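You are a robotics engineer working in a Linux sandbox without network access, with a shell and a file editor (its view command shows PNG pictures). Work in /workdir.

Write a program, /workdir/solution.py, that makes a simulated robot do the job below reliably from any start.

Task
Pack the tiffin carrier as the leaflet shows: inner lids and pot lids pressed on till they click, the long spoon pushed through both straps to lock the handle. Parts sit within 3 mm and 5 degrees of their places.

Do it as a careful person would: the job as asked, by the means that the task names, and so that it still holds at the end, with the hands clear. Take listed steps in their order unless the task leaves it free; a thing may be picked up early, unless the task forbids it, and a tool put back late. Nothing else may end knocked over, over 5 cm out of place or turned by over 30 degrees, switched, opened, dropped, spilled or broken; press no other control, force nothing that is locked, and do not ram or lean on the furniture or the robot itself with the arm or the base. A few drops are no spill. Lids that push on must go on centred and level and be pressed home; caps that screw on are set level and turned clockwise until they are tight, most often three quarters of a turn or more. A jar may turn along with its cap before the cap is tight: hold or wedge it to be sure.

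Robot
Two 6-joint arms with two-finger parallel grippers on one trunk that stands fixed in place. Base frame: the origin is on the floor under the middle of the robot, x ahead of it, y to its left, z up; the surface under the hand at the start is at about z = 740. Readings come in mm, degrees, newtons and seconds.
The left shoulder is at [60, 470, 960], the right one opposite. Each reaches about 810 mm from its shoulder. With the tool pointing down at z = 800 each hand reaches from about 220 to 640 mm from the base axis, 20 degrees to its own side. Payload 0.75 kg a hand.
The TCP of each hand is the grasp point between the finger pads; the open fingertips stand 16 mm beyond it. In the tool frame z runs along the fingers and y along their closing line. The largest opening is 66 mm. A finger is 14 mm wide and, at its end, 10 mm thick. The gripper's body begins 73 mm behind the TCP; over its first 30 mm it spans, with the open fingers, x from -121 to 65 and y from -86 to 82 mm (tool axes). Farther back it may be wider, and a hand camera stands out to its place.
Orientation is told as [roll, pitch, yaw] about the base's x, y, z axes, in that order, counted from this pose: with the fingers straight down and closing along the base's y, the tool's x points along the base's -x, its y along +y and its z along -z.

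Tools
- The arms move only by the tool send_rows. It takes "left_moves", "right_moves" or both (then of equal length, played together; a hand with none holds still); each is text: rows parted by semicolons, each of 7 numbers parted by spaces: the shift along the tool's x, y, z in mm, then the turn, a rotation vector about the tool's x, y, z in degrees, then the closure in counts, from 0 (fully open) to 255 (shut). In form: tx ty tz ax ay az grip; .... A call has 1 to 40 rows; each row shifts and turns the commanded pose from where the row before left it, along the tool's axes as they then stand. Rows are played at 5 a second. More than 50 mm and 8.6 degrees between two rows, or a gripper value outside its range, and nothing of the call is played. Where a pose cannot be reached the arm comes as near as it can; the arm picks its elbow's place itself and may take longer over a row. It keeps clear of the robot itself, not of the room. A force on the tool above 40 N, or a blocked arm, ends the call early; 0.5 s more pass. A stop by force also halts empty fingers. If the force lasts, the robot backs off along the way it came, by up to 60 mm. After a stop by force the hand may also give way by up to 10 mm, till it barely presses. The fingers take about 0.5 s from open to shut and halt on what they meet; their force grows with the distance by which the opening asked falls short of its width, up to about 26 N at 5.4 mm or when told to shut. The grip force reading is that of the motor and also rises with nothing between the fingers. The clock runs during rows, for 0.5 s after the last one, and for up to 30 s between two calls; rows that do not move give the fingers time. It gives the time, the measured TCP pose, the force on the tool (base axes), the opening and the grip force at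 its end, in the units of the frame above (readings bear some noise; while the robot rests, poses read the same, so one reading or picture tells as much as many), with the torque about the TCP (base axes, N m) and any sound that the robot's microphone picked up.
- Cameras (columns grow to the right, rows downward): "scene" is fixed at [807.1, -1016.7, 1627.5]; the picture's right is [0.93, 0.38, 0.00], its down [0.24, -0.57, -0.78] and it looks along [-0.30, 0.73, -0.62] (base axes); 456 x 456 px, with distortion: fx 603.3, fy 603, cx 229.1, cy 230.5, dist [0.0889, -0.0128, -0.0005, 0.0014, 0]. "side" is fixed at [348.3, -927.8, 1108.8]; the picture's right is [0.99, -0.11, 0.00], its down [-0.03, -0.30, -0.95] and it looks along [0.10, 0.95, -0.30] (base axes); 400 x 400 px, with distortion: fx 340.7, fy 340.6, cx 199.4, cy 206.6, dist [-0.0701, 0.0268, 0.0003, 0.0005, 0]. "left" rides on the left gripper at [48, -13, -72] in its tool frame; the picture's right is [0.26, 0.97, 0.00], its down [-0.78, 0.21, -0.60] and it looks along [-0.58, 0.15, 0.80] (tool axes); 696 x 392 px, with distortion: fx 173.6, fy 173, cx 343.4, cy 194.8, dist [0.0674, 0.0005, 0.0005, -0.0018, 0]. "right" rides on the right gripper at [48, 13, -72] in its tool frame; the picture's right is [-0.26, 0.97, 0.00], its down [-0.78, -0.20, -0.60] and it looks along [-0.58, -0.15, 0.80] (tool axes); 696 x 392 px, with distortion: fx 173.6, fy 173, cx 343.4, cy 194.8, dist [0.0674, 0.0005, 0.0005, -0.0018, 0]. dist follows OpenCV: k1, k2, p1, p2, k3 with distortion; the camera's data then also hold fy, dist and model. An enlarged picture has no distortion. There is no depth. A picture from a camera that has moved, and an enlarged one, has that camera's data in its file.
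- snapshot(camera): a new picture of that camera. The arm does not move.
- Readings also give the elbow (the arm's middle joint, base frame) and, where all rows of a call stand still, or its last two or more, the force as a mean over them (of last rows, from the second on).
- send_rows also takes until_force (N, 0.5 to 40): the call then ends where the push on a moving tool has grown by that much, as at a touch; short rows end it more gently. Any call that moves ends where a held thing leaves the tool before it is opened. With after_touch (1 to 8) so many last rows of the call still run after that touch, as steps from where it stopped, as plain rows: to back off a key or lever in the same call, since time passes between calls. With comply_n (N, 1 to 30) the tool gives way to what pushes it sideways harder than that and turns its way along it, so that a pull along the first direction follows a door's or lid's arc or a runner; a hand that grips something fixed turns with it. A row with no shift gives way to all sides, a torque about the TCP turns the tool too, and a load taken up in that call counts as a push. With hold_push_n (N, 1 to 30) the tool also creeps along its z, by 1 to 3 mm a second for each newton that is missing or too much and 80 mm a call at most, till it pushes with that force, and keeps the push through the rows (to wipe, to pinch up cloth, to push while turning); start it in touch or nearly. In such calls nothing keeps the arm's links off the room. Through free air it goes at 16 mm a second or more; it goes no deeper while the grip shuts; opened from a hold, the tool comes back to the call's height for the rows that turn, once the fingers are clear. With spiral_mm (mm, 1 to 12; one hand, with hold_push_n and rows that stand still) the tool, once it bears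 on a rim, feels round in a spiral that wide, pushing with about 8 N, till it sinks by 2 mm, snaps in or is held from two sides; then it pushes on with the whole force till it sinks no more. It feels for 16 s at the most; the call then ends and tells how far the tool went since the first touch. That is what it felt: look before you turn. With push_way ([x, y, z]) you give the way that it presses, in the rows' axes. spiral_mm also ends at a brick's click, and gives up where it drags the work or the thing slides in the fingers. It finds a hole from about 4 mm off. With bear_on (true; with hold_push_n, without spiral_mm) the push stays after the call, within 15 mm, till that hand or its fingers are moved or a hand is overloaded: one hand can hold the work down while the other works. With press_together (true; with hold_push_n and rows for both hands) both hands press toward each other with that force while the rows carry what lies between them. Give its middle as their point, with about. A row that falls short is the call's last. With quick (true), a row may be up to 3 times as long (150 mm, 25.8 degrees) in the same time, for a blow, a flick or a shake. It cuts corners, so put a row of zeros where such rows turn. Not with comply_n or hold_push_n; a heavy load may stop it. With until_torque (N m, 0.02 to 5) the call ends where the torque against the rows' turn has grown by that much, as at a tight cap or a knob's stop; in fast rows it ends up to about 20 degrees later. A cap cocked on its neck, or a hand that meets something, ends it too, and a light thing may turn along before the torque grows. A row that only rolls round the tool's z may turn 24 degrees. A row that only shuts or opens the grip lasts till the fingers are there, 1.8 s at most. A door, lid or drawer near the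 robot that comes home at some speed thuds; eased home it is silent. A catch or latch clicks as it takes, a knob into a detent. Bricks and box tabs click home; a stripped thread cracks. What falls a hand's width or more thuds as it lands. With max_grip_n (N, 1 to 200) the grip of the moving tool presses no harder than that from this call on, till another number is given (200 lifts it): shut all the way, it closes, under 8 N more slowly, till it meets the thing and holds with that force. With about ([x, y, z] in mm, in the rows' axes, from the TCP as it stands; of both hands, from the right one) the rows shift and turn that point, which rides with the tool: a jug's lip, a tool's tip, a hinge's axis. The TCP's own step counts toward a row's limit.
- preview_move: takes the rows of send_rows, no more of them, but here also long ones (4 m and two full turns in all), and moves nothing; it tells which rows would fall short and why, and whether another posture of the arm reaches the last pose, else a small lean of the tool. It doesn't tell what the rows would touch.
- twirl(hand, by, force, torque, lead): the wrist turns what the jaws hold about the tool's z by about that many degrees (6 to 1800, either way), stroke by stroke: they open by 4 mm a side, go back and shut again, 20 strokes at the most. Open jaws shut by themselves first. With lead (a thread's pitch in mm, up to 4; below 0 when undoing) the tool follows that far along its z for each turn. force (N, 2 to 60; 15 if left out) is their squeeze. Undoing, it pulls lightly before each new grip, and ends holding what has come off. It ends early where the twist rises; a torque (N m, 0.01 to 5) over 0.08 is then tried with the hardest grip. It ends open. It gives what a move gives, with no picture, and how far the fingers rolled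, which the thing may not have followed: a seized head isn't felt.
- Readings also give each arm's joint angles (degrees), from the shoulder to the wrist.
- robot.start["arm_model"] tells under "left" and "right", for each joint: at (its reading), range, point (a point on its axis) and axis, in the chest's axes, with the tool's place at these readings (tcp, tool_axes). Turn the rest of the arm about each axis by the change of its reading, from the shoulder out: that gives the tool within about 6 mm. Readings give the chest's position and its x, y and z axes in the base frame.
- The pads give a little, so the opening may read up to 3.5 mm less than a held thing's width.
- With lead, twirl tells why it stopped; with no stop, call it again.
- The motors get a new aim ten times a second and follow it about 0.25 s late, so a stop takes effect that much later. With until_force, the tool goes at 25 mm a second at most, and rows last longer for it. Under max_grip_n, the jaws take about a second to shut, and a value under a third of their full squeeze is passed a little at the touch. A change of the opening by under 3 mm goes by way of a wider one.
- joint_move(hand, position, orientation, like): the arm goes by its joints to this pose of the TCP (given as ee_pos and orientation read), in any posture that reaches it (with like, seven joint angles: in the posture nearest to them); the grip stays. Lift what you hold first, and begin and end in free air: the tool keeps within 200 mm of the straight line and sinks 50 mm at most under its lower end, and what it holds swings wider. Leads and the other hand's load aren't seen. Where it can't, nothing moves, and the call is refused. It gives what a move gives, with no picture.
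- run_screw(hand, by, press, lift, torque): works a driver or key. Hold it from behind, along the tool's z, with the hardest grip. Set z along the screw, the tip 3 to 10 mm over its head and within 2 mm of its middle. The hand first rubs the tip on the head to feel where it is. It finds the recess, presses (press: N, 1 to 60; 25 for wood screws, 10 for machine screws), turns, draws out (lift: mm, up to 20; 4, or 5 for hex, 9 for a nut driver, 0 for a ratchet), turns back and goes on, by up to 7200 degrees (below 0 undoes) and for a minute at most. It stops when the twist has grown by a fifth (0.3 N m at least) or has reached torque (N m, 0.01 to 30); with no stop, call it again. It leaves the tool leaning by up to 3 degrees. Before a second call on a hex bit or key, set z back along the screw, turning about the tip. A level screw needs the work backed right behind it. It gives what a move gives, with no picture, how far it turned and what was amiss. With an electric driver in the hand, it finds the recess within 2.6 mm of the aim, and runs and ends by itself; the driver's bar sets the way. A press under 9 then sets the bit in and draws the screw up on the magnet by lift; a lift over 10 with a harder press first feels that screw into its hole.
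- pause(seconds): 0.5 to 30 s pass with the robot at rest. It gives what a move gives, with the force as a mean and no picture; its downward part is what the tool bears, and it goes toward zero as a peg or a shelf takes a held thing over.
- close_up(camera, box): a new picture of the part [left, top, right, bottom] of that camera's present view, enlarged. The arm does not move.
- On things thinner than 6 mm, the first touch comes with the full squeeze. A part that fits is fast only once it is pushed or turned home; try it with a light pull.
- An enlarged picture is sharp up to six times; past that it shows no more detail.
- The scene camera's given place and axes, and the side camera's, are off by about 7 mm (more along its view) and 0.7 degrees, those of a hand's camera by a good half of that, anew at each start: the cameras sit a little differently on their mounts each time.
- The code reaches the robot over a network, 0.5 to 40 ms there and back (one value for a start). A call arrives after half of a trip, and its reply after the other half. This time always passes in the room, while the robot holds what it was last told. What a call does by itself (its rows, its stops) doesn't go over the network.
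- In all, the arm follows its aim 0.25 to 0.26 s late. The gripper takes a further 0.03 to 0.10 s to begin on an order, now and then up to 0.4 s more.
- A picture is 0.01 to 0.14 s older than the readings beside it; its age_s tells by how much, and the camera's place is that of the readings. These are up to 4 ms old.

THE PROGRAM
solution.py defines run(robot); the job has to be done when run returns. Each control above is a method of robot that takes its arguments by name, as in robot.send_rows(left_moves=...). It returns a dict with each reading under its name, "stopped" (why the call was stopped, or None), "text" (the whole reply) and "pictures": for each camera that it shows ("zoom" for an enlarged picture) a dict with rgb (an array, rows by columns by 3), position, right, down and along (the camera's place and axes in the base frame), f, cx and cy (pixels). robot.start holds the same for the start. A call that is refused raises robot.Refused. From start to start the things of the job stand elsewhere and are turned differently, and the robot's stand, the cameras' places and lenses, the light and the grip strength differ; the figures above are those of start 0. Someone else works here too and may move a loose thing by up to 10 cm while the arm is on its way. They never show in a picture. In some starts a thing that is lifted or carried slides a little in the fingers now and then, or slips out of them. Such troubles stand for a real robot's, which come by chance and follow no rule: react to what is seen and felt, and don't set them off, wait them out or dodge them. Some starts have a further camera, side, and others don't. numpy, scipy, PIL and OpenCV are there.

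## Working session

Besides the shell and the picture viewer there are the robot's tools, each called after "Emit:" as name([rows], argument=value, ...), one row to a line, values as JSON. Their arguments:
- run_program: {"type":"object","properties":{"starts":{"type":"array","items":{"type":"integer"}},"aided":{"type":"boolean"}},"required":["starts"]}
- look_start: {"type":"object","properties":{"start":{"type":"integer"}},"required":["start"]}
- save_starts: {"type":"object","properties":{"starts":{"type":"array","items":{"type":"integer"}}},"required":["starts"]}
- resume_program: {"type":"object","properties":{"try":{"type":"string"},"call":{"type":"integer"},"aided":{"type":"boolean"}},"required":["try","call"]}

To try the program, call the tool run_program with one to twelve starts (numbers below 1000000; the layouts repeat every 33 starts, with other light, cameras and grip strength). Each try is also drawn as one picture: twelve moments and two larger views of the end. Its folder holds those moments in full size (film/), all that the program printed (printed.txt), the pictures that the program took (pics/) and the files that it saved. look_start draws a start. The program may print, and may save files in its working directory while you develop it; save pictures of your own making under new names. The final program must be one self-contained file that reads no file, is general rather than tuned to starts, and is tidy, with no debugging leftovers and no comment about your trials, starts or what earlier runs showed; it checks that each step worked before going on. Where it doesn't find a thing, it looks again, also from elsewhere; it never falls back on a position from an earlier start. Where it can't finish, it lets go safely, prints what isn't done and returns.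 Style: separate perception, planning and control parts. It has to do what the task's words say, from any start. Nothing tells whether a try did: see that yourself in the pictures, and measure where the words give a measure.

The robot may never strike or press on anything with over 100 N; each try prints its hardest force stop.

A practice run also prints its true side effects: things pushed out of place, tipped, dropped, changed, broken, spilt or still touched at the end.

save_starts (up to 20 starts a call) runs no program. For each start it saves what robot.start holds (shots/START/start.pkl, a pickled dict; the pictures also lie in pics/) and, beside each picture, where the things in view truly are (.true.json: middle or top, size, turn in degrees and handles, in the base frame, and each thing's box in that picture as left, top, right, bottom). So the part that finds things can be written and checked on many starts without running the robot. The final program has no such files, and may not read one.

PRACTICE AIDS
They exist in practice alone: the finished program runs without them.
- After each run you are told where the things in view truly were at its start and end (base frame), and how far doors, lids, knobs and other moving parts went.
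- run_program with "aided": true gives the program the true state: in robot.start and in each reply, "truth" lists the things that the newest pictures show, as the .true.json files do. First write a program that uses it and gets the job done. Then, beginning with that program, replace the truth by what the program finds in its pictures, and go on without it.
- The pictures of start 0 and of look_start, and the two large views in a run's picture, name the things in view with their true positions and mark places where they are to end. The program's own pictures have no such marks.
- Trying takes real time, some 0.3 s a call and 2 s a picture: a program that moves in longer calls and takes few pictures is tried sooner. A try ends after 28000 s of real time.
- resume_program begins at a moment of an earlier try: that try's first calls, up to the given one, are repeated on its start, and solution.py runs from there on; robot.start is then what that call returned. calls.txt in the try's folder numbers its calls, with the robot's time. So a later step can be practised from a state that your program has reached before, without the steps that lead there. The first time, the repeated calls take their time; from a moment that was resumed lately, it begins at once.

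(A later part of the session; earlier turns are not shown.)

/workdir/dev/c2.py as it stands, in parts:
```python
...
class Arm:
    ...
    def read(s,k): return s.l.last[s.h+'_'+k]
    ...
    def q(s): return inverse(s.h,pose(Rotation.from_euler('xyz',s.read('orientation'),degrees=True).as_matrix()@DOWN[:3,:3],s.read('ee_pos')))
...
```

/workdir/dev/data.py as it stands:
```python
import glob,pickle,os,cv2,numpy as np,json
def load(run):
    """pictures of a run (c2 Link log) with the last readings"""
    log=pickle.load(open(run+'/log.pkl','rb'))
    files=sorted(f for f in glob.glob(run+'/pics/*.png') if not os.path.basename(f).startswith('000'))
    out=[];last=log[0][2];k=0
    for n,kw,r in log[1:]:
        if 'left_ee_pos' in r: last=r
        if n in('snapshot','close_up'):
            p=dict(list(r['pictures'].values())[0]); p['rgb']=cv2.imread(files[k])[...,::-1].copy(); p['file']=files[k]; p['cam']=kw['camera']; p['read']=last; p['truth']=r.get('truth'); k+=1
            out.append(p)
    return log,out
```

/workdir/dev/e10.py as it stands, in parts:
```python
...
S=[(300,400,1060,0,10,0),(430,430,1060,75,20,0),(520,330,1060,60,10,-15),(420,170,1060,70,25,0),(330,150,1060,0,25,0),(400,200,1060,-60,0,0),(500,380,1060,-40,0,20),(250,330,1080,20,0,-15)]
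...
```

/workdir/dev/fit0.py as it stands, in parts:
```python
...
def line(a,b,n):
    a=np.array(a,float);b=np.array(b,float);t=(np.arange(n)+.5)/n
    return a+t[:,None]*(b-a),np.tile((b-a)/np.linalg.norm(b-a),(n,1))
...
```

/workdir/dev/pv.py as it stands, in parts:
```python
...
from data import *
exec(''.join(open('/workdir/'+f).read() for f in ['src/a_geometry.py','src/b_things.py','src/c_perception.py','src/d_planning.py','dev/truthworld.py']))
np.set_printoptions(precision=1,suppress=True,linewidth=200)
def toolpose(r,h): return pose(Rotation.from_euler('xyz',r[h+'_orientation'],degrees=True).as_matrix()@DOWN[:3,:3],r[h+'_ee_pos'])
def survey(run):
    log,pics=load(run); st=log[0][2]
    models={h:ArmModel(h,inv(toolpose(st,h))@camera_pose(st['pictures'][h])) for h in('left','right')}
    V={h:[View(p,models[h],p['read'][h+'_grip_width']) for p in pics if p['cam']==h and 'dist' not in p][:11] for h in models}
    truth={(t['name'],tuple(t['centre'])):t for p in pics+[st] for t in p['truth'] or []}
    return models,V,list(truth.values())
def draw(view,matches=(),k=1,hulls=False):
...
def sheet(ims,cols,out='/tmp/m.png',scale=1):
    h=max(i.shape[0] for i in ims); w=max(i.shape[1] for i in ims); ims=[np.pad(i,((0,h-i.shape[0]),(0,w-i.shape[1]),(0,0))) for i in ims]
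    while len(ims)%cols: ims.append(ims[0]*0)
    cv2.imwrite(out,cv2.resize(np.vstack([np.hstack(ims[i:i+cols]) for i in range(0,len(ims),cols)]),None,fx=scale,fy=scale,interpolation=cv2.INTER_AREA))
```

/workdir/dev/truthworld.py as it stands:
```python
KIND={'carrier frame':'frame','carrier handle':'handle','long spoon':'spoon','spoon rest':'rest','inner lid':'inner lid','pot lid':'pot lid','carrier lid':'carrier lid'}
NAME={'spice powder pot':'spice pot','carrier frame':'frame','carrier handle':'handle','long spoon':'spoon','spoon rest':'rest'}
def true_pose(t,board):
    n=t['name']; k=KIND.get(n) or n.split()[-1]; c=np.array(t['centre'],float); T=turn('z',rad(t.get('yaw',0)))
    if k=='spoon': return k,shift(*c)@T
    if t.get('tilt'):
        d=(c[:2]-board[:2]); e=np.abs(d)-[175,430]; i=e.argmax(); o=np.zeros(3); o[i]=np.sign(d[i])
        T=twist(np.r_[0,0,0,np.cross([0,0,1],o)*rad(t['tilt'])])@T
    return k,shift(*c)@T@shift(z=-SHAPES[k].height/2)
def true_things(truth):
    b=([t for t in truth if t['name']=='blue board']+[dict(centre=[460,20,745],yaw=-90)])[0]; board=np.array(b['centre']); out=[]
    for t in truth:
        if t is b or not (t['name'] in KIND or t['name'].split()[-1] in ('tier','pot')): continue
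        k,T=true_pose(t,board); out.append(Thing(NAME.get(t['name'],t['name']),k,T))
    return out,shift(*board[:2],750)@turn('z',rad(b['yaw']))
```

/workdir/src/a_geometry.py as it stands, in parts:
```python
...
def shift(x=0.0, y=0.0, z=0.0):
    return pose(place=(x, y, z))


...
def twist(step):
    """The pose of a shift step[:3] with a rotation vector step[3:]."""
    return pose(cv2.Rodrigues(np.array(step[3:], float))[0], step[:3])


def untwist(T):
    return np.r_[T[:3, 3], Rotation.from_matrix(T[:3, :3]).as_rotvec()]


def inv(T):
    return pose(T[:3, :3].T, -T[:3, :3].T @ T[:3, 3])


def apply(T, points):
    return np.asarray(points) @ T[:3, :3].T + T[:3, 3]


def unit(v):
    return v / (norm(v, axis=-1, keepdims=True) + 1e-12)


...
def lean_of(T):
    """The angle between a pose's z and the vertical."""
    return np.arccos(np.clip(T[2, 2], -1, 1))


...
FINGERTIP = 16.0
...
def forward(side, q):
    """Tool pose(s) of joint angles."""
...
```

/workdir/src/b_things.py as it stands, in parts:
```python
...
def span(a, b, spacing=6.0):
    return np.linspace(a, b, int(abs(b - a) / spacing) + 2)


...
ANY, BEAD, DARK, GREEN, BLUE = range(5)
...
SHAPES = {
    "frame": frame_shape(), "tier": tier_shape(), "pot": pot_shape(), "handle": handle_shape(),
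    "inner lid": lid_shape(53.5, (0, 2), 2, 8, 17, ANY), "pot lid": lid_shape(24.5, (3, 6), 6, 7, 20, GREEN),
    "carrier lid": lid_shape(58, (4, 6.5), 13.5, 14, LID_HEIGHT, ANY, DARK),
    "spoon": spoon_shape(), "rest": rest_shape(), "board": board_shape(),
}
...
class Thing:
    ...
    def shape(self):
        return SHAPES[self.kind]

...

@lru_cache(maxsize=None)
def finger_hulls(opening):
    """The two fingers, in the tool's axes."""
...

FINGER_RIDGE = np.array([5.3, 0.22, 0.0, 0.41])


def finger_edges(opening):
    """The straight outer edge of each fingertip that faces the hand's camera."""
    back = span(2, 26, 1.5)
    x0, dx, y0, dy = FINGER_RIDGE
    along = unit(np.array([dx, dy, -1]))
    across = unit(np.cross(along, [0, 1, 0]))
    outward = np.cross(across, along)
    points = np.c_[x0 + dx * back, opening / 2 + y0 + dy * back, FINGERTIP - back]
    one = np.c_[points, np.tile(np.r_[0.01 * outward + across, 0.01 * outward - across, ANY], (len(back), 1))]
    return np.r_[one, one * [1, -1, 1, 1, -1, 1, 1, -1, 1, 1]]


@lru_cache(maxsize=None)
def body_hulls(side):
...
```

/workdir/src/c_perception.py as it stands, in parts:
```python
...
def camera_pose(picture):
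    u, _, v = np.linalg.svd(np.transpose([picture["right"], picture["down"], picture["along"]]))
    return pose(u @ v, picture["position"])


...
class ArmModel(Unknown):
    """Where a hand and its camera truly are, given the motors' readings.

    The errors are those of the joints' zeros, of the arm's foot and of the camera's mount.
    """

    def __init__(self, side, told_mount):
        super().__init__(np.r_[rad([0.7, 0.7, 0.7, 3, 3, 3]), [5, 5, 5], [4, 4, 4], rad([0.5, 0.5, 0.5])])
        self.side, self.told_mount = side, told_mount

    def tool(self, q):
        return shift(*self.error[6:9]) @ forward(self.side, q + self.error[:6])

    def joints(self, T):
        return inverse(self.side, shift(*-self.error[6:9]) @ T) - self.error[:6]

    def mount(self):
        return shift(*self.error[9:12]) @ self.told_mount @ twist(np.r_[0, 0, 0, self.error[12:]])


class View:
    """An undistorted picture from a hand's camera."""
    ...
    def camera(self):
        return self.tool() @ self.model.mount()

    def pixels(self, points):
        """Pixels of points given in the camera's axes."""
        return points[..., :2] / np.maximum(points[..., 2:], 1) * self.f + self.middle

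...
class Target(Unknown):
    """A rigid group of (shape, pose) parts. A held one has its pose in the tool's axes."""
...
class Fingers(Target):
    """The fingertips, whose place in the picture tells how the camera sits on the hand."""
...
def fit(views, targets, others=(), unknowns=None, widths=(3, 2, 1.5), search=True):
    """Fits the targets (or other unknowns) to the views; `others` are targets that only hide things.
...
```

View /tmp/m.png

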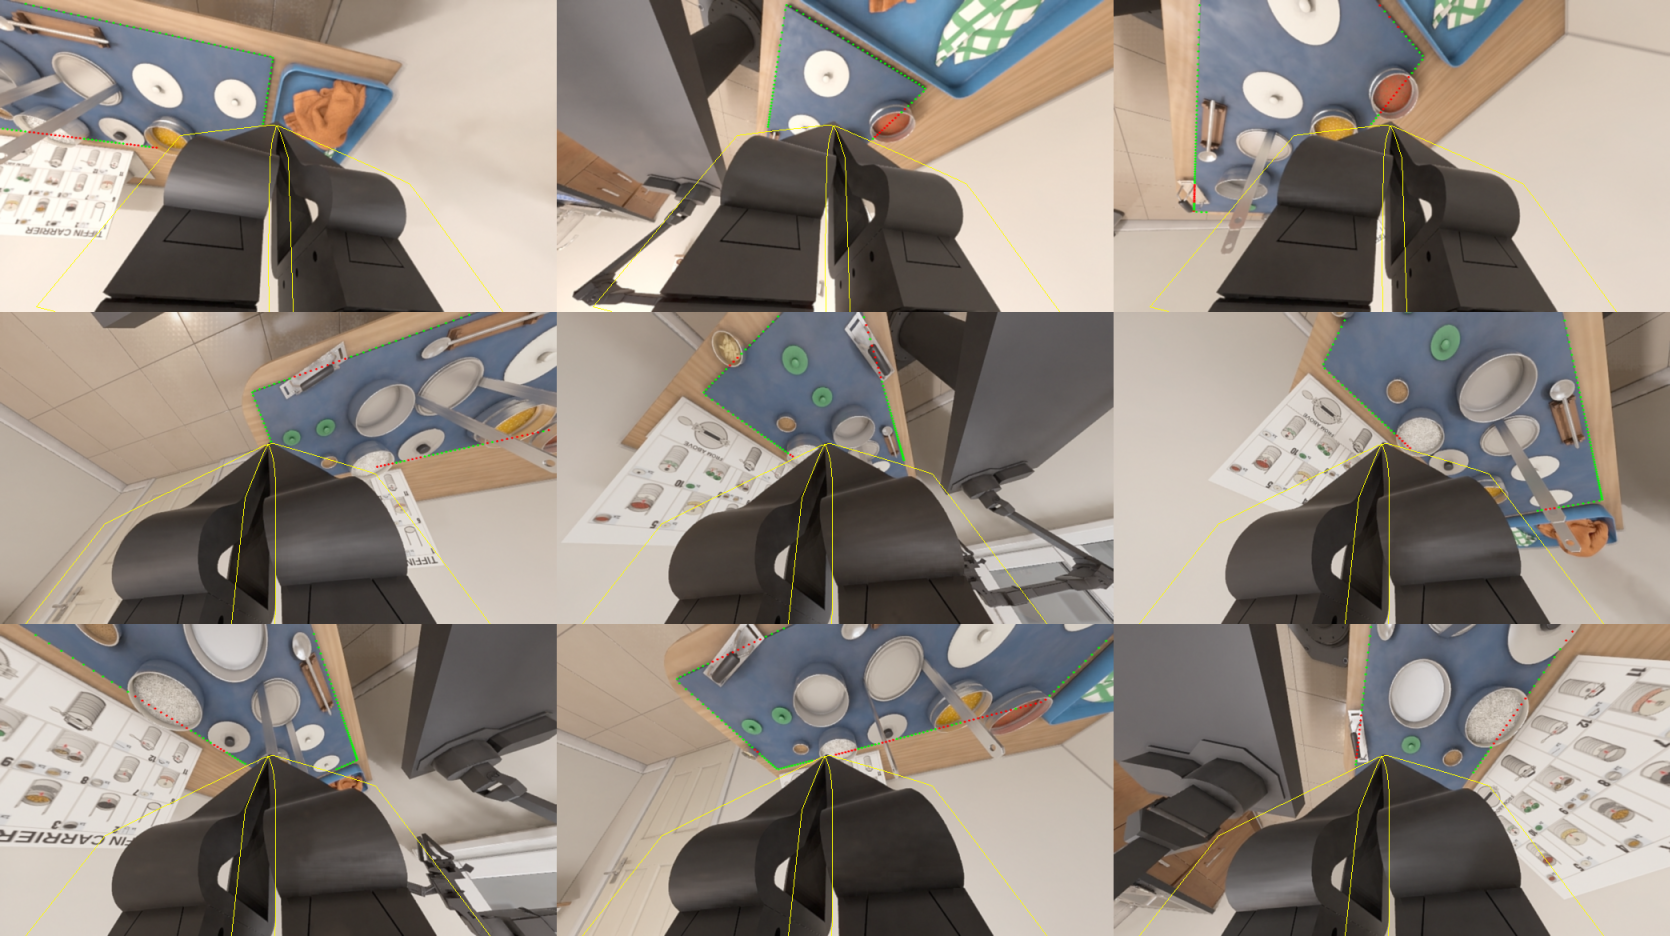

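View /workdir/start0/pics/000_scene.png

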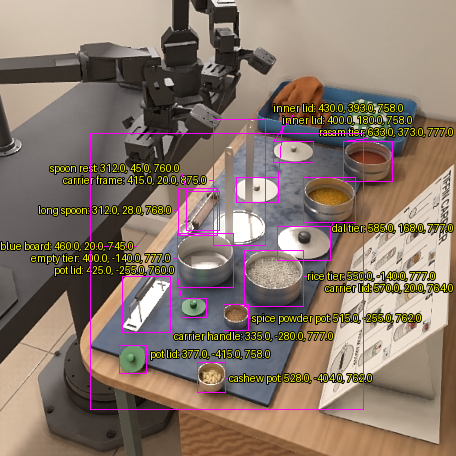

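```bash
cd /workdir && cat > /tmp/t.py <<'E'
exec(open('/workdir/dev/pv.py').read())
np.set_printoptions(precision=2)
for run in sorted(glob.glob('runs/017_*'))[:6]:
    log,pics=load(run); st=log[0][2]
    for h in ('left','right'):
        m0=inv(toolpose(st,h))@camera_pose(st['pictures'][h])
        P=[p for p in pics if p['cam']==h and 'dist' not in p]
        ms=np.array([untwist(inv(m0)@inv(toolpose(p['read'],h))@camera_pose(p)) for p in P])
        print(run[9:],h,m0[:3,3],m0[:3,2].round(3),np.median(ms[:,:3],0),deg(np.median(ms[:,3:],0)),np.std(ms[:,:3],0),P[0]['f'],P[0]['rgb'].shape,st['pictures'][h]['f'])
print(st['pictures']['left'].keys(), P[0].keys()); print(P[0]['position'],P[0]['right'],st['left_ee_pos'],st['left_orientation'])
print([ (t['name'],t.get('tilt')) for t in st['truth']]); print(st['truth'][3])
E
python3 /tmp/t.py
```

```text
start0 left [ 48.6  -13.39 -71.37] [-0.58  0.15  0.8 ] [ 0.3  -0.29  0.16] [-0.04 -0.02  0.01] [0.29 0.24 0.59] 184.9 (390, 696, 3) 173.6
start0 right [ 48.32  12.84 -72.51] [-0.58 -0.15  0.8 ] [0.14 0.03 0.18] [ 0.03 -0.01  0.04] [0.17 0.17 0.19] 184.9 (390, 696, 3) 173.6
start1 left [ 48.85 -12.86 -71.32] [-0.58  0.15  0.8 ] [-0.05  0.03 -0.27] [ 0.07 -0.02  0.05] [0.36 0.2  0.34] 184.9 (390, 696, 3) 173.6
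start1 right [ 47.81  12.95 -72.49] [-0.58 -0.15  0.8 ] [-0.28 -0.2  -0.19] [ 0.02 -0.08  0.02] [0.23 0.18 0.16] 184.9 (390, 696, 3) 173.6
start10 left [ 48.77 -13.26 -70.89] [-0.58  0.15  0.8 ] [-0.02 -0.2  -0.1 ] [ 0.07 -0.06  0.03] [0.42 0.22 0.52] 184.9 (390, 696, 3) 173.6
start10 right [ 47.94  13.1  -72.67] [-0.58 -0.15  0.8 ] [-0.15 -0.38  0.06] [-0.05 -0.01  0.02] [0.17 0.16 0.13] 184.9 (390, 696, 3) 173.6
start12 left [ 48.24 -13.26 -70.68] [-0.58  0.15  0.8 ] [-0.09 -0.27 -0.24] [-0.02 -0.06  0.  ] [0.33 0.31 0.39] 184.9 (390, 696, 3) 173.6
start12 right [ 48.37  12.99 -72.4 ] [-0.58 -0.15  0.8 ] [0.09 0.09 0.01] [-0.05 -0.06 -0.07] [0.17 0.18 0.2 ] 184.9 (390, 696, 3) 173.6
start16 left [ 48.87 -13.28 -70.77] [-0.57  0.15  0.8 ] [ 0.19 -0.1  -0.09] [-0.01  0.05 -0.03] [0.44 0.3  0.77] 184.9 (390, 696, 3) 173.6
start16 right [ 48.14  13.1  -72.76] [-0.58 -0.15  0.8 ] [-0.13 -0.31  0.35] [ 0.03  0.01 -0.02] [0.23 0.33 0.12] 184.9 (390, 696, 3) 173.6
start19 left [ 48.05 -12.   -71.02] [-0.58  0.15  0.8 ] [ 0.05 -0.82 -0.72] [ 0.05 -0.06 -0.02] [0.33 0.56 0.53] 184.9 (390, 696, 3) 173.6
start19 right [ 48.41  12.41 -72.43] [-0.58 -0.15  0.8 ] [ 0.14  0.09 -0.03] [-0.07 -0.01  0.  ] [0.26 0.21 0.2 ] 184.9 (390, 696, 3) 173.6
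dict_keys(['position', 'right', 'down', 'along', 'f', 'cx', 'cy', 'fy', 'dist', 'model', 'age_s']) dict_keys(['position', 'right', 'down', 'along', 'f', 'cx', 'cy', 'age_s', 'rgb', 'file', 'cam', 'read', 'truth'])
[ 241.4 -387.3 1120.4] [0.25 0.97 0.04] [324.7, 139.0, 998.7] [0.7, 0.4, -0.2]
[('carrier frame', 0), ('rice tier', 0), ('dal tier', 0), ('rasam tier', 0), ('empty tier', 0), ('spice powder pot', 0), ('cashew pot', 26), ('carrier lid', 0), ('carrier handle', 0), ('long spoon', 11), ('inner lid', 0), ('inner lid', 0), ('pot lid', 0), ('pot lid', 0), ('spoon rest', 0), ('blue board', 0)]
{'name': 'rasam tier', 'centre': [616.0, 413.0, 777.0], 'size': [117.0, 117.0, 54.0], 'yaw': -102.0, 'tilt': 0, 'foot_top_z': [750.0, 804.0]}
```

```bash
cd /workdir && cat > /tmp/t.py <<'E'
exec(open('/workdir/dev/pv.py').read())
np.set_printoptions(precision=2)
log=pickle.load(open('runs/013_start0/log.pkl','rb'))
print([(n,list(r.keys())[:30]) for n,kw,r in log if n=='snapshot'][:1])
print([(n,r['text'],list(r.keys())) for n,kw,r in log if n=='close_up'][:1])
last=None
for h in('left','right'):
    M=[]
    for n,kw,r in log:
        if 'left_ee_pos' in r: last=r
        if n=='snapshot' and kw['camera']==h:
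            m=inv(toolpose(last,h))@camera_pose(r['pictures'][h]); M.append(np.r_[m[:3,3],m[:3,2]*100,last[h+'_grip_width']]); p=r['pictures'][h]
    print(h,np.array(M)[::3]); print(p['right'].tolist() if hasattr(p['right'],'tolist') else p['right'],list(p['position']))
E
python3 /tmp/t.py
```

```text
[('snapshot', ['stopped', 'text', 'taken', 'truth', 'pictures'])]
[('close_up', '4.97 times; it has an f, cx and cy of its own', ['stopped', 'text', '4.97 times; it has an f, cx and cy of its own', 'truth', 'pictures'])]
left [[ 48.58 -13.38 -71.02 -57.6   15.32  80.3   48.6 ]
 [ 48.56 -13.31 -71.44 -57.61  15.3   80.29  26.6 ]]
[0.9771, 0.1611, -0.1383] [np.float64(409.5), np.float64(88.3), np.float64(1022.4)]
right [[ 48.25  13.01 -72.31 -57.58 -15.21  80.33  33.9 ]
 [ 48.07  12.51 -72.73 -57.85 -15.33  80.11  13.  ]
 [ 47.97  12.85 -72.37 -57.76 -15.36  80.18  12.7 ]
 [ 48.13  12.79 -72.47 -57.74 -15.21  80.22  23.7 ]]
[-0.8479, 0.5032, 0.1667] [np.float64(382.3), np.float64(-41.5), np.float64(1041.8)]
```

```bash
cd /workdir && python3 - <<'E'
s=open('dev/pv.py').read()
s=s.replace("""    models={h:ArmModel(h,inv(toolpose(st,h))@camera_pose(st['pictures'][h])) for h in('left','right')}
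""","""    def told(h):
        m0=inv(toolpose(st,h))@camera_pose(st['pictures'][h])
        return m0@twist(np.median([untwist(inv(m0)@inv(toolpose(p['read'],h))@camera_pose(p)) for p in pics if p['cam']==h],0))
    models={h:ArmModel(h,told(h)) for h in('left','right')}
""")
open('dev/pv.py','w').write(s)
E
cat > dev/cal2.py <<'E'
exec(open('/workdir/dev/pv.py').read())
C1=pickle.load(open('dev/cal1.pkl','rb')); out={}
for run in sorted(glob.glob('runs/017_*')):
    models,V,truth=survey(run); truth=load(run)[0][-1][2]['truth'] if 0 else truth
    things,B=true_things(truth)
    for h in models: models[h].error=C1[(run,h)].copy()
    flat={t['name'] for t in truth if not t.get('tilt')}
    T=[Target([(SHAPES['board'],np.eye(4))],B,[.3,.3,0,0,0,.3])]+[Target([(t.shape,np.eye(4))],t.pose,[.3,.3,.3,.1,.1,.3]) for t in things if t.kind in('tier','inner lid','carrier lid','frame','pot','pot lid') and lean_of(t.pose)<.01]
    names=['board']+[t.name for t in things if t.kind in('tier','inner lid','carrier lid','frame','pot','pot lid') and lean_of(t.pose)<.01]
    views=V['left'][:8]+V['right'][:8]; t0=time.time()
    fit(views,T[:1],T[1:],unknowns=[*models.values()],widths=(10,5,2.5),search=False)
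    M=fit(views,T,unknowns=[*models.values()],widths=(4,2.5,1.5,1.5),search=False)
    print(run[9:],' '.join('%s %.2f'%(n[:3]+n[-3],t.agreement) for n,t in zip(names,T)),'%.1fs'%(time.time()-t0))
    for h,m in models.items(): print('   ',h[0],deg(m.error[:6]),m.error[6:9],m.error[9:12],deg(m.error[12:]),'vs board only',m.error[9:12]-C1[(run,h)][9:12]); out[(run,h)]=m.error
    if run.endswith('t10'): sheet([draw(v,M,k=2)[:500,300:1200] for v in views[2:4]+views[11:15]],2,scale=.9)
pickle.dump(out,open('dev/cal2.pkl','wb'))
E
python3 dev/cal2.py
```

```text
start0 boaa 0.84 fraa 0.84 rici 0.54 dali 0.90 rasi 0.87 empi 0.78 spip 0.91 casp 0.74 carl 0.92 innl 0.93 innl 0.94 potl 0.99 6.5s
    l [ 1.  -0.5  0.  -2.9 -1.2 -1. ] [-5.5  2.3 -1.7] [ 3.6  1.2 -3.2] [0.6 0.2 0.1] vs board only [-0.5  1.   0.5]
    r [ 0.3 -0.1  0.5 -0.6  0.3 -3.1] [ 4.  -2.   0.9] [ 1.9  8.2 -2.9] [-0.1  0.4  0. ] vs board only [-1.3 -0.3 -0.3]
start1 boaa 0.89 fraa 0.86 rici 0.49 rasi 0.96 empi 0.92 spip 0.82 casp 0.85 carl 0.91 innl 0.99 innl 0.90 potl 0.96 potl 0.99 6.2s
    l [-0.7 -0.1  0.6  1.9  0.1  0.6] [ 3.3 -1.4  3.4] [-2.4 -0.5 -0.6] [-0.1  0.   0. ] vs board only [-0.5 -0.1 -1.1]
    r [-0.8 -0.1 -0.3  2.2 -1.5  1.8] [-8.3 -1.9 -1.6] [-7.8  4.   2.5] [-0.5  0.  -0. ] vs board only [-1.4 -0.4 -0.5]
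start10 boaa 0.84 fraa 0.88 rici 0.60 dali 0.91 rasi 0.90 empi 0.90 spip 0.95 carl 0.91 innl 0.97 innl 0.97 potl 0.96 potl 1.00 6.4s
    l [-0.6  0.1 -0.6  1.9 -0.1  3.5] [-4.7 -0.2 -3. ] [-2.   1.6 -3.6] [-0.  -0.1  0. ] vs board only [-1.6  1.4  0.8]
    r [-0.1  0.1 -0.2  0.4  2.8  2. ] [ 7.7 -1.5 -1.3] [-0.8  1.7  4.9] [ 0.1 -0.1 -0. ] vs board only [-1.3 -0.5  0.4]
start12 boaa 0.83 fraa 0.81 rici 0.55 dali 0.84 rasi 0.92 empi 0.86 casp 0.76 carl 0.88 innl 0.92 innl 0.94 potl 1.00 potl 1.00 6.2s
    l [ 0.5 -0.2 -0.5 -1.3  0.3  1.5] [-3.5  1.  -2.6] [-5.2  1.4  0.2] [ 0.2 -0.4 -0.2] vs board only [-1.5  1.5  0.5]
    r [ 1.1  0.2  0.1 -3.4 -0.7  3.2] [-0.7  0.6  0.7] [ 4.8  5.6 -8.9] [-0.3 -0.5 -0.3] vs board only [-1.4 -0.2 -1.3]
start16 boaa 0.87 fraa 0.84 rici 0.62 rasi 0.92 empi 0.86 spip 0.95 carl 0.93 innl 0.95 innl 0.91 potl 0.97 potl 0.98 5.5s
    l [-0.2 -0.2 -0.3  0.6  1.1  5.2] [ 1.9  0.7 -1. ] [-2.8  2.4  3.5] [ 0.2 -0.5 -0.2] vs board only [-0.4  1.3  0.5]
    r [-0.2 -0.2  0.1  0.6  0.7 -1.4] [ 3.8 -1.   0.5] [ 2.8 -3.5 -7.1] [0.3 0.1 0.1] vs board only [-1.1 -0.8 -0.8]
start19 boaa 0.79 fraa 0.83 rici 0.58 dali 0.94 rasi 0.96 empi 0.79 spip 0.99 carl 0.85 innl 0.98 innl 1.00 potl 0.97 potl 1.00 5.9s
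    l [ 0.6 -0.3 -0.3 -1.6  1.  -1.9] [ 0.1 -0.4 -2.9] [-3.2  3.4 -1.4] [ 0.2 -0.5 -0.5] vs board only [-1.2  0.9 -0.2]
    r [-0.4 -0.2  0.2  0.8 -1.2  1.4] [-5.4  0.4  0.4] [-11.2  -0.4   3.6] [ 0.  -0.1 -0.1] vs board only [-4.1  0.9  2.1]
start22 boaa 0.86 fraa 0.89 rici 0.48 dali 0.91 rasi 0.91 empi 0.82 spip 0.90 casp 0.82 carl 0.93 innl 0.93 innl 0.94 potl 0.97 6.0s
    l [ 0.4 -0.  -0.  -1.2  2.9  0.5] [9.1 1.5 0.6] [ 3.9  0.2 -0.1] [-0.1 -0.2 -0.2] vs board only [ 1.  -0.1  0.1]
    r [ 1.   0.3  0.5 -3.2 -1.7 -2.3] [-2.2  1.1  4.2] [-1.7 -0.3  3.6] [-0.1 -0.5 -0.4] vs board only [-0.6 -0.7  0.8]
start23 boaa 0.84 fraa 0.77 rici 0.64 dali 0.88 rasi 0.91 empi 0.87 spip 0.96 casp 0.80 carl 0.91 innl 0.97 innl 0.94 potl 0.97 potl 0.94 6.4s
    l [-0.3  0.1  0.1  0.9 -1.   3.8] [-1.9 -0.5  0.7] [-1.4  2.2  3.1] [ 0.1 -0.1 -0. ] vs board only [-0.1 -0.7 -2. ]
    r [ 0.  -0.6  0.2 -0.5 -1.  -1. ] [-4.   1.3 -3.4] [-6.  -6.5  1.7] [ 1.  -0.3 -0.2] vs board only [-3.9 -0.3 -0.2]
start26 boaa 0.77 fraa 0.88 rici 0.72 dali 0.91 empi 0.88 spip 0.99 casp 0.96 carl 0.92 innl 0.97 innl 0.99 potl 0.97 potl 1.00 5.9s
    l [-1.2 -0.   0.4  3.6 -0.1 -2.9] [ 3.1 -2.6  0.2] [-5.6 -0.9  3.9] [0.5 0.5 0.3] vs board only [-0.8 -0.5 -0.2]
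    r [ 0.4 -0.2 -0.  -1.3 -0.8  2.3] [-3.4  0.7 -2.5] [-2.6  4.7 -0.1] [0.3 0.1 0. ] vs board only [-1.9 -1.  -0.6]
start27 boaa 0.86 fraa 0.87 rici 0.46 dali 0.92 rasi 0.89 empi 0.91 spip 0.94 casp 0.91 carl 0.89 innl 0.93 innl 0.99 potl 0.97 potl 0.98 6.7s
    l [-2.2  0.3 -0.1  6.6  1.4 -0.8] [ 6.4 -4.1 -0.6] [-0.8 -1.4 -0.1] [-0.1  0.7  0.5] vs board only [ 0.7 -0.6 -1.2]
    r [-0.7 -0.   0.3  2.2 -1.1  0.2] [-2.1 -2.9  2.1] [-7.2 -0.6  3.3] [ 0.1  0.  -0. ] vs board only [-0.9 -0.8  0.1]
start31 boaa 0.88 fraa 0.85 rici 0.63 rasi 0.97 empi 0.95 spip 0.95 casp 0.94 carl 0.95 innl 0.97 innl 0.97 potl 0.98 potl 1.00 6.3s
    l [-0.3 -0.1 -0.1  1.3  0.7  3.3] [ 1.6 -1.1 -1.7] [-0.   3.  -2.5] [0.2 0.2 0.2] vs board only [-0.7  1.4  0.5]
    r [ 0.5  0.2  0.  -1.4 -1.2  0.2] [-3.9 -0.1  0.7] [-2.1  2.  -0.6] [-0.3 -0.3 -0.2] vs board only [-0.7 -0.4 -0.7]
start5 boaa 0.82 fraa 0.84 rici 0.59 rasi 0.73 empi 0.88 spip 0.93 carl 0.87 innl 0.95 innl 0.95 potl 0.98 potl 0.96 5.8s
    l [ 1.7 -0.2  0.2 -5.2 -0.2  0.5] [1.5 3.3 1.5] [0.  1.3 0.7] [-0.   0.3  0.2] vs board only [-0.4  0.7 -0.7]
    r [ 1.   0.3 -0.2 -3.   0.5 -0.8] [ 2.4  1.  -0.3] [-2.8  3.6  6.3] [-0.2 -0.2 -0.3] vs board only [-0.9 -0.1 -1.4]
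```

View /tmp/m.png

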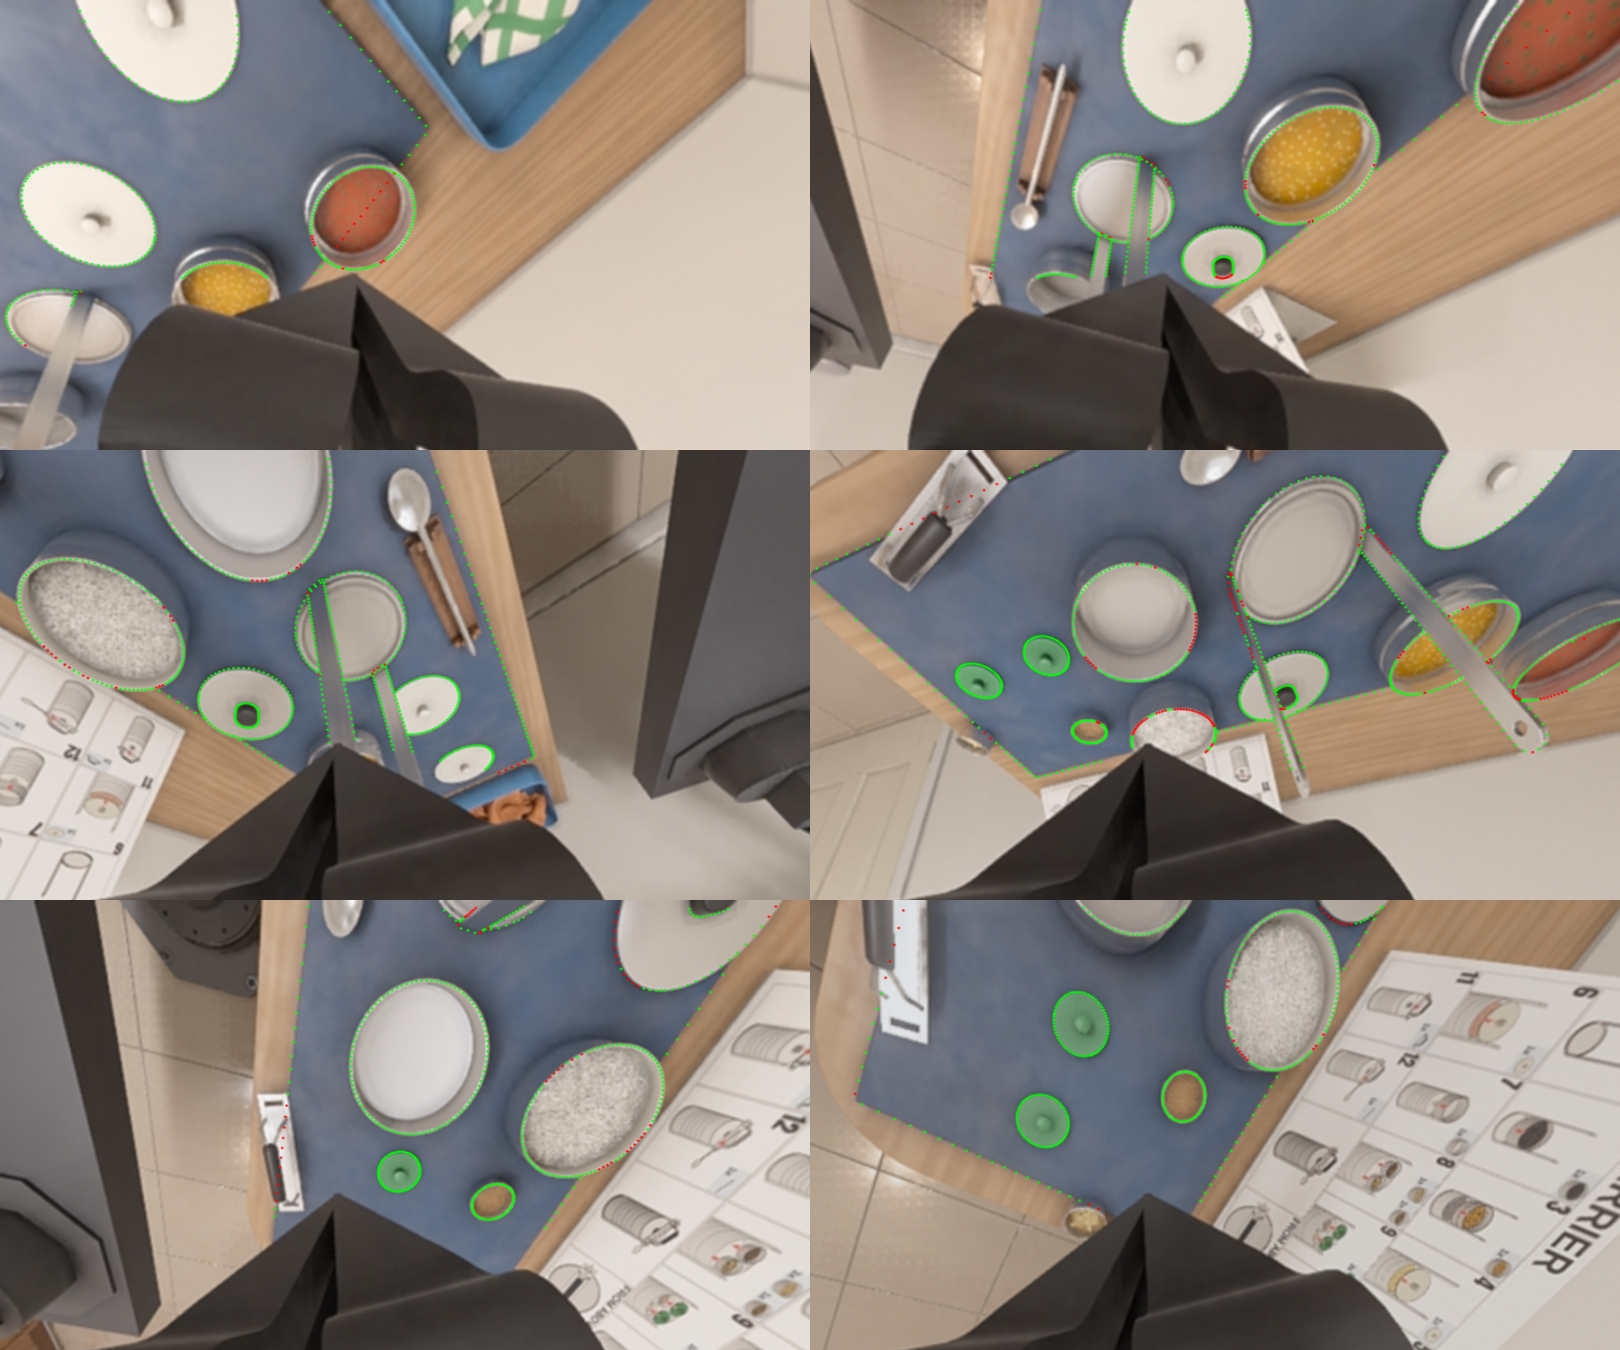

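```bash
cd /workdir && cat > dev/fing2.py <<'E'
exec(open('/workdir/dev/pv.py').read())
np.set_printoptions(precision=2)
C2=pickle.load(open('dev/cal2.pkl','rb')); FP=pickle.load(open('dev/finger.pkl','rb'))
print(FP[0])
D=[]
for run in sorted(glob.glob('runs/017_*')):
    models,V,truth=survey(run)
    for h in models:
        models[h].error=C2[(run,h)].copy(); S=[]
        for v in V[h][8:11]:
            g=cv2.GaussianBlur(v.lab[...,0],(0,0),.6); bg=np.percentile(g[:60],30); dark=(g<(bg+25)/2).astype(np.uint8)
            dark=cv2.morphologyEx(dark,cv2.MORPH_OPEN,np.ones((3,3),np.uint8))
            cs=[c[:,0] for c in cv2.findContours(dark,cv2.RETR_EXTERNAL,cv2.CHAIN_APPROX_NONE)[0] if len(c)>400]
            c=np.concatenate(cs).astype(float); c=c[(c[:,0]>3)&(c[:,0]<692)&(c[:,1]<g.shape[0]-4)][::4]
            S.append((v,c))
        D.append((run,h,models[h],S))
def outl(g,m,x,v,sgn,dmax):
    pts=[]
    for d in(0,dmax):
        for a,b,c,e in (g[:4],g[4:8]):
            for sx in(1,-1): pts.append([sx*(a+b*d),sgn*(v.opening/2+c+e*d)+g[8],16-d+g[9]])
    C=apply(inv(shift(*x[:3])@m.mount()),np.array(pts)); return v.pixels(C)
def sd(uv,c):
    H=ConvexHull(uv); return (c@H.equations[:,:2].T+H.equations[:,2]).max(1)
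g=np.r_[FP[0],0,0]; X=np.zeros((len(D),3))
from scipy.sparse import lil_matrix
for tol in (40,15,6,3):
    sel=[[np.minimum(*[sd(outl(g,d[2],X[i],v,s,22),c) for s in(1,-1)])<tol for v,c in d[3]] for i,d in enumerate(D)]
    def res(z):
        g=z[:10];X=z[10:].reshape(-1,3)
        return np.concatenate([np.r_[np.concatenate([np.minimum(*[sd(outl(g,d[2],X[i],v,s,45),c[k]) for s in(1,-1)])+.5 for (v,c),k in zip(d[3],sel[i])]),X[i]/.5] for i,d in enumerate(D)])
    n=[sum(k.sum() for k in s)+3 for s in sel]; sp=lil_matrix((sum(n),10+3*len(D))); sp[:,:10]=1; o=0
    for i,k in enumerate(n): sp[o:o+k,10+3*i:13+3*i]=1; o+=k
    r=least_squares(res,np.r_[g,X.ravel()],jac_sparsity=sp,loss='soft_l1',f_scale=max(1,tol/6),max_nfev=25,x_scale='jac')
    g=r.x[:10];X=r.x[10:].reshape(-1,3); print(g,np.median(np.abs(r.fun)))
print('mean',X[::2].mean(0),X[1::2].mean(0),'sd',X[::2].std(0),X[1::2].std(0))
print('bundle mounts mean',np.mean([d[2].error[9:12] for d in D[::2]],0),np.mean([d[2].error[9:12] for d in D[1::2]],0))
ims=[]
for i in (0,1):
    for v,c in D[i][3]:
        im=(255*cv2.cvtColor(v.lab,cv2.COLOR_Lab2BGR).clip(0,1)**.5).astype(np.uint8)
        for s in(1,-1):
            uv=outl(g,D[i][2],X[i],v,s,35)
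            for a in range(4): cv2.line(im,tuple(uv[a].round().astype(int)),tuple(uv[a+4].round().astype(int)),(0,0,255) if a<2 else (0,200,0),1)
        ims.append(im)
sheet(ims,3,scale=.8)
E
python3 dev/fing2.py
```

```text
[4.08 0.31 1.06 0.05 5.29 0.22 0.02 0.41]
[ 4.17  0.3   1.01  0.05  5.38  0.2  -0.    0.44  0.77 -0.14] 1.0082111692394449
[ 3.99  0.31  0.91  0.05  5.37  0.2   0.02  0.44  0.77 -0.11] 0.8713113889775457
[ 4.    0.31  0.95  0.05  5.37  0.2   0.04  0.44  0.7  -0.19] 0.755331605679487
[ 3.84  0.3   1.09  0.05  5.4   0.19 -0.07  0.46  0.69 -0.47] 0.7375601481218155
mean [-4.19  0.47 -0.33] [-2.38 -0.57  0.34] sd [0.64 1.17 1.55] [0.88 0.98 0.7 ]
bundle mounts mean [-1.33  1.16 -0.01] [-2.73  1.54  0.53]
```

View /tmp/m.png

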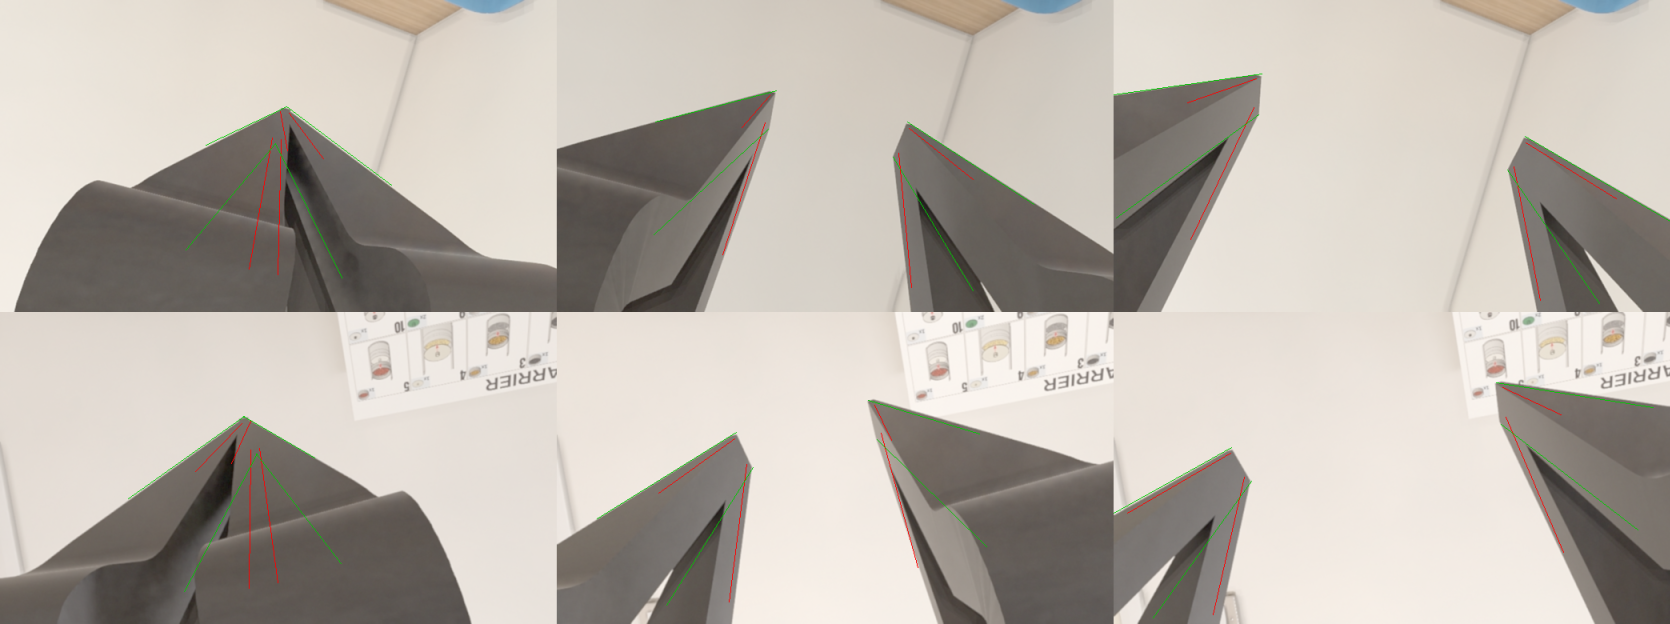

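```bash
cd /workdir && sed -i 's/V\[h\]\[8:11\]/V[h][9:11]/; s/g=np.r_\[FP\[0\],0,0\]/g=np.r_[FP[0],0,0,3.3]/; s/pts.append(\[sx\*(a+b\*d),/pts.append([sx*(a+b*d)+g[10],/; s/z\[:10\]/z[:11]/; s/z\[10:\]/z[11:]/; s/,10+3\*len(D))); sp\[:,:10\]/,11+3*len(D))); sp[:,:11]/; s/10+3\*i:13+3\*i/11+3*i:14+3*i/; s/r.x\[:10\];X=r.x\[10:\]/r.x[:11];X=r.x[11:]/; s/outl(g,d\[2\],X\[i\],v,s,22)/outl(g,d[2],X[i],v,s,18)/' dev/fing2.py && echo "pickle.dump({(d[0],d[1]):d[2].error[9:12]+x for d,x in zip(D,X)},open('dev/fing2.pkl','wb'))" >> dev/fing2.py && python3 dev/fing2.py
```

```text
[4.08 0.31 1.06 0.05 5.29 0.22 0.02 0.41]
[3.97 0.3  1.07 0.05 5.48 0.17 0.32 0.54 0.57 0.91 2.82] 0.7151872220695594
[3.92 0.3  1.01 0.05 5.44 0.16 0.19 0.57 0.73 0.46 2.96] 0.6491186128357498
[3.89 0.3  0.99 0.05 5.42 0.15 0.12 0.59 0.72 0.15 3.11] 0.5942790629053576
[ 4.52  0.28  1.2   0.05  5.42  0.14  0.04  0.61  0.71 -0.06  3.23] 0.5791909076079946
mean [-0.82  0.4  -0.32] [ 0.95 -0.45  0.38] sd [0.63 1.18 1.58] [0.86 0.97 0.73]
bundle mounts mean [-1.33  1.16 -0.01] [-2.73  1.54  0.53]
```

```bash
cd /workdir && python3 - <<'E'
s=open('src/b_things.py').read()
a=s.index("FINGER_RIDGE = "); b=s.index("@lru_cache(maxsize=None)\ndef body_hulls")
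s=s[:a]+'''def finger_edges(opening):
    """The two straight edges of each fingertip that stand against the background in the hand's camera."""
    back, rows = span(2, 18, 2), []
    for x, y, dx, dy, out in ((5.4, 0.0, 0.14, 0.61, (1, 0.3, 0)), (-4.5, 1.2, -0.28, 0.05, (0, -1, 0))):
        across = unit(np.cross([dx, dy, -1], out))
        outward = unit(np.cross(across, [dx, dy, -1]))
        points = np.c_[x + dx * back, opening / 2 + y + dy * back, FINGERTIP - back]
        rows.append(np.c_[points, np.tile(np.r_[0.01 * outward + across, 0.01 * outward - across, DARK], (len(back), 1))])
    one = np.concatenate(rows)
    return np.r_[one, one * [1, -1, 1, 1, -1, 1, 1, -1, 1, 1]]


'''+s[b:]
open('src/b_things.py','w').write(s)
s=open('src/c_perception.py').read()
s=s.replace('''    The errors are those of the joints' zeros, of the arm's foot and of the camera's mount.
    """
''','''    The errors are those of the joints' zeros, of the arm's foot and of the camera's mount.
    The tool is reckoned between the fingertips, which lie a little beside the wrist's axis.
    """
    BESIDE = shift(3.3, 0.7)
''')
s=s.replace("return shift(*self.error[6:9]) @ forward(self.side, q + self.error[:6])","return shift(*self.error[6:9]) @ forward(self.side, q + self.error[:6]) @ self.BESIDE")
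s=s.replace("shift(*-self.error[6:9]) @ T) - self.error[:6]","shift(*-self.error[6:9]) @ T @ inv(self.BESIDE)) - self.error[:6]")
s=s.replace("return shift(*self.error[9:12]) @ self.told_mount","return shift(*self.error[9:12]) @ inv(self.BESIDE) @ self.told_mount")
open('src/c_perception.py','w').write(s)
E
cat > dev/fing3.py <<'E'
exec(open('/workdir/dev/pv.py').read())
F=pickle.load(open('dev/fing2.pkl','rb')); E=[]; ims=[]
for run in sorted(glob.glob('runs/017_*')):
    models,V,truth=survey(run)
    for h,m in models.items():
        log,pics=load(run); f=Fingers(); 
        p=[p for p in pics if p['cam']==h and 'dist' in p][0]
        K=np.array([[p['f'],0,p['cx']],[0,p['fy'],p['cy']],[0,0,1]]); q=dict(p); q['rgb']=cv2.undistort(p['rgb'],K,np.array(p['dist']),None,np.array([[p['f'],0,p['cx']],[0,p['f'],p['cy']],[0,0,1]]))
        v=View(q,m,66); M=fit([v],[f],unknowns=[m],widths=(25,12,5,2.5,1.5),search=False); e1=m.error[9:12]-F[(run,h)]
        m.error[:]=0; M2=fit(V[h][10:11],[f],unknowns=[m],widths=(25,12,5,2.5,1.5),search=False); E.append(np.r_[e1,m.error[9:12]-F[(run,h)],f.agreement])
        if len(ims)<4: ims+=[draw(v,M,hulls=True),draw(V[h][10],M2,hulls=True)]
print(np.array(E).T); sheet(ims,2)
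E
python3 dev/fing3.py
```

```text
[[ 2.4  1.2  1.5  0.8  3.   1.9  1.7  1.3  1.5  1.7  1.7  1.7  1.4  1.6  1.5  2.6  2.5  1.8  1.9  1.4  1.8  1.4  1.8  1.4]
 [-0.2  1.  -0.3  0.  -2.2  0.4 -1.1 -0.5 -1.2  1.  -1.4  0.2 -0.7 -0.4 -0.6  0.4  0.3  0.5  0.9  0.5 -0.2 -0.2  0.  -0. ]
 [-4.  -4.9 -4.6 -4.9 -9.7 -5.3 -4.6 -4.3 -3.9 -3.9 -5.  -4.9 -5.  -4.9 -4.2 -3.7 -4.8 -4.4 -5.  -4.7 -4.5 -5.1 -5.2 -5.2]
 [ 2.5  1.3  1.7  1.1  3.1  2.   1.8  1.5  1.7  1.9  1.8  1.8  1.4  1.8  1.8  2.9  2.6  2.2  1.9  1.8  2.1  1.5  2.   1.6]
 [-0.3  0.9 -0.5  0.  -2.5  0.3 -1.2 -0.6 -1.4  1.  -1.5  0.  -0.9 -0.5 -0.8  0.3  0.2  0.5  0.8  0.4 -0.4 -0.3 -0.2 -0.1]
 [-4.  -5.2 -4.9 -5.3 -9.9 -5.4 -4.8 -4.6 -4.6 -4.2 -5.  -4.9 -4.8 -5.3 -5.1 -4.2 -5.  -4.9 -4.8 -5.1 -4.9 -5.3 -5.9 -5.6]
 [ 1.   1.   1.   1.   1.   1.   1.   1.   1.   1.   1.   1.   1.   1.   1.   1.   1.   1.   1.   1.   1.   1.   1.   1. ]]
```

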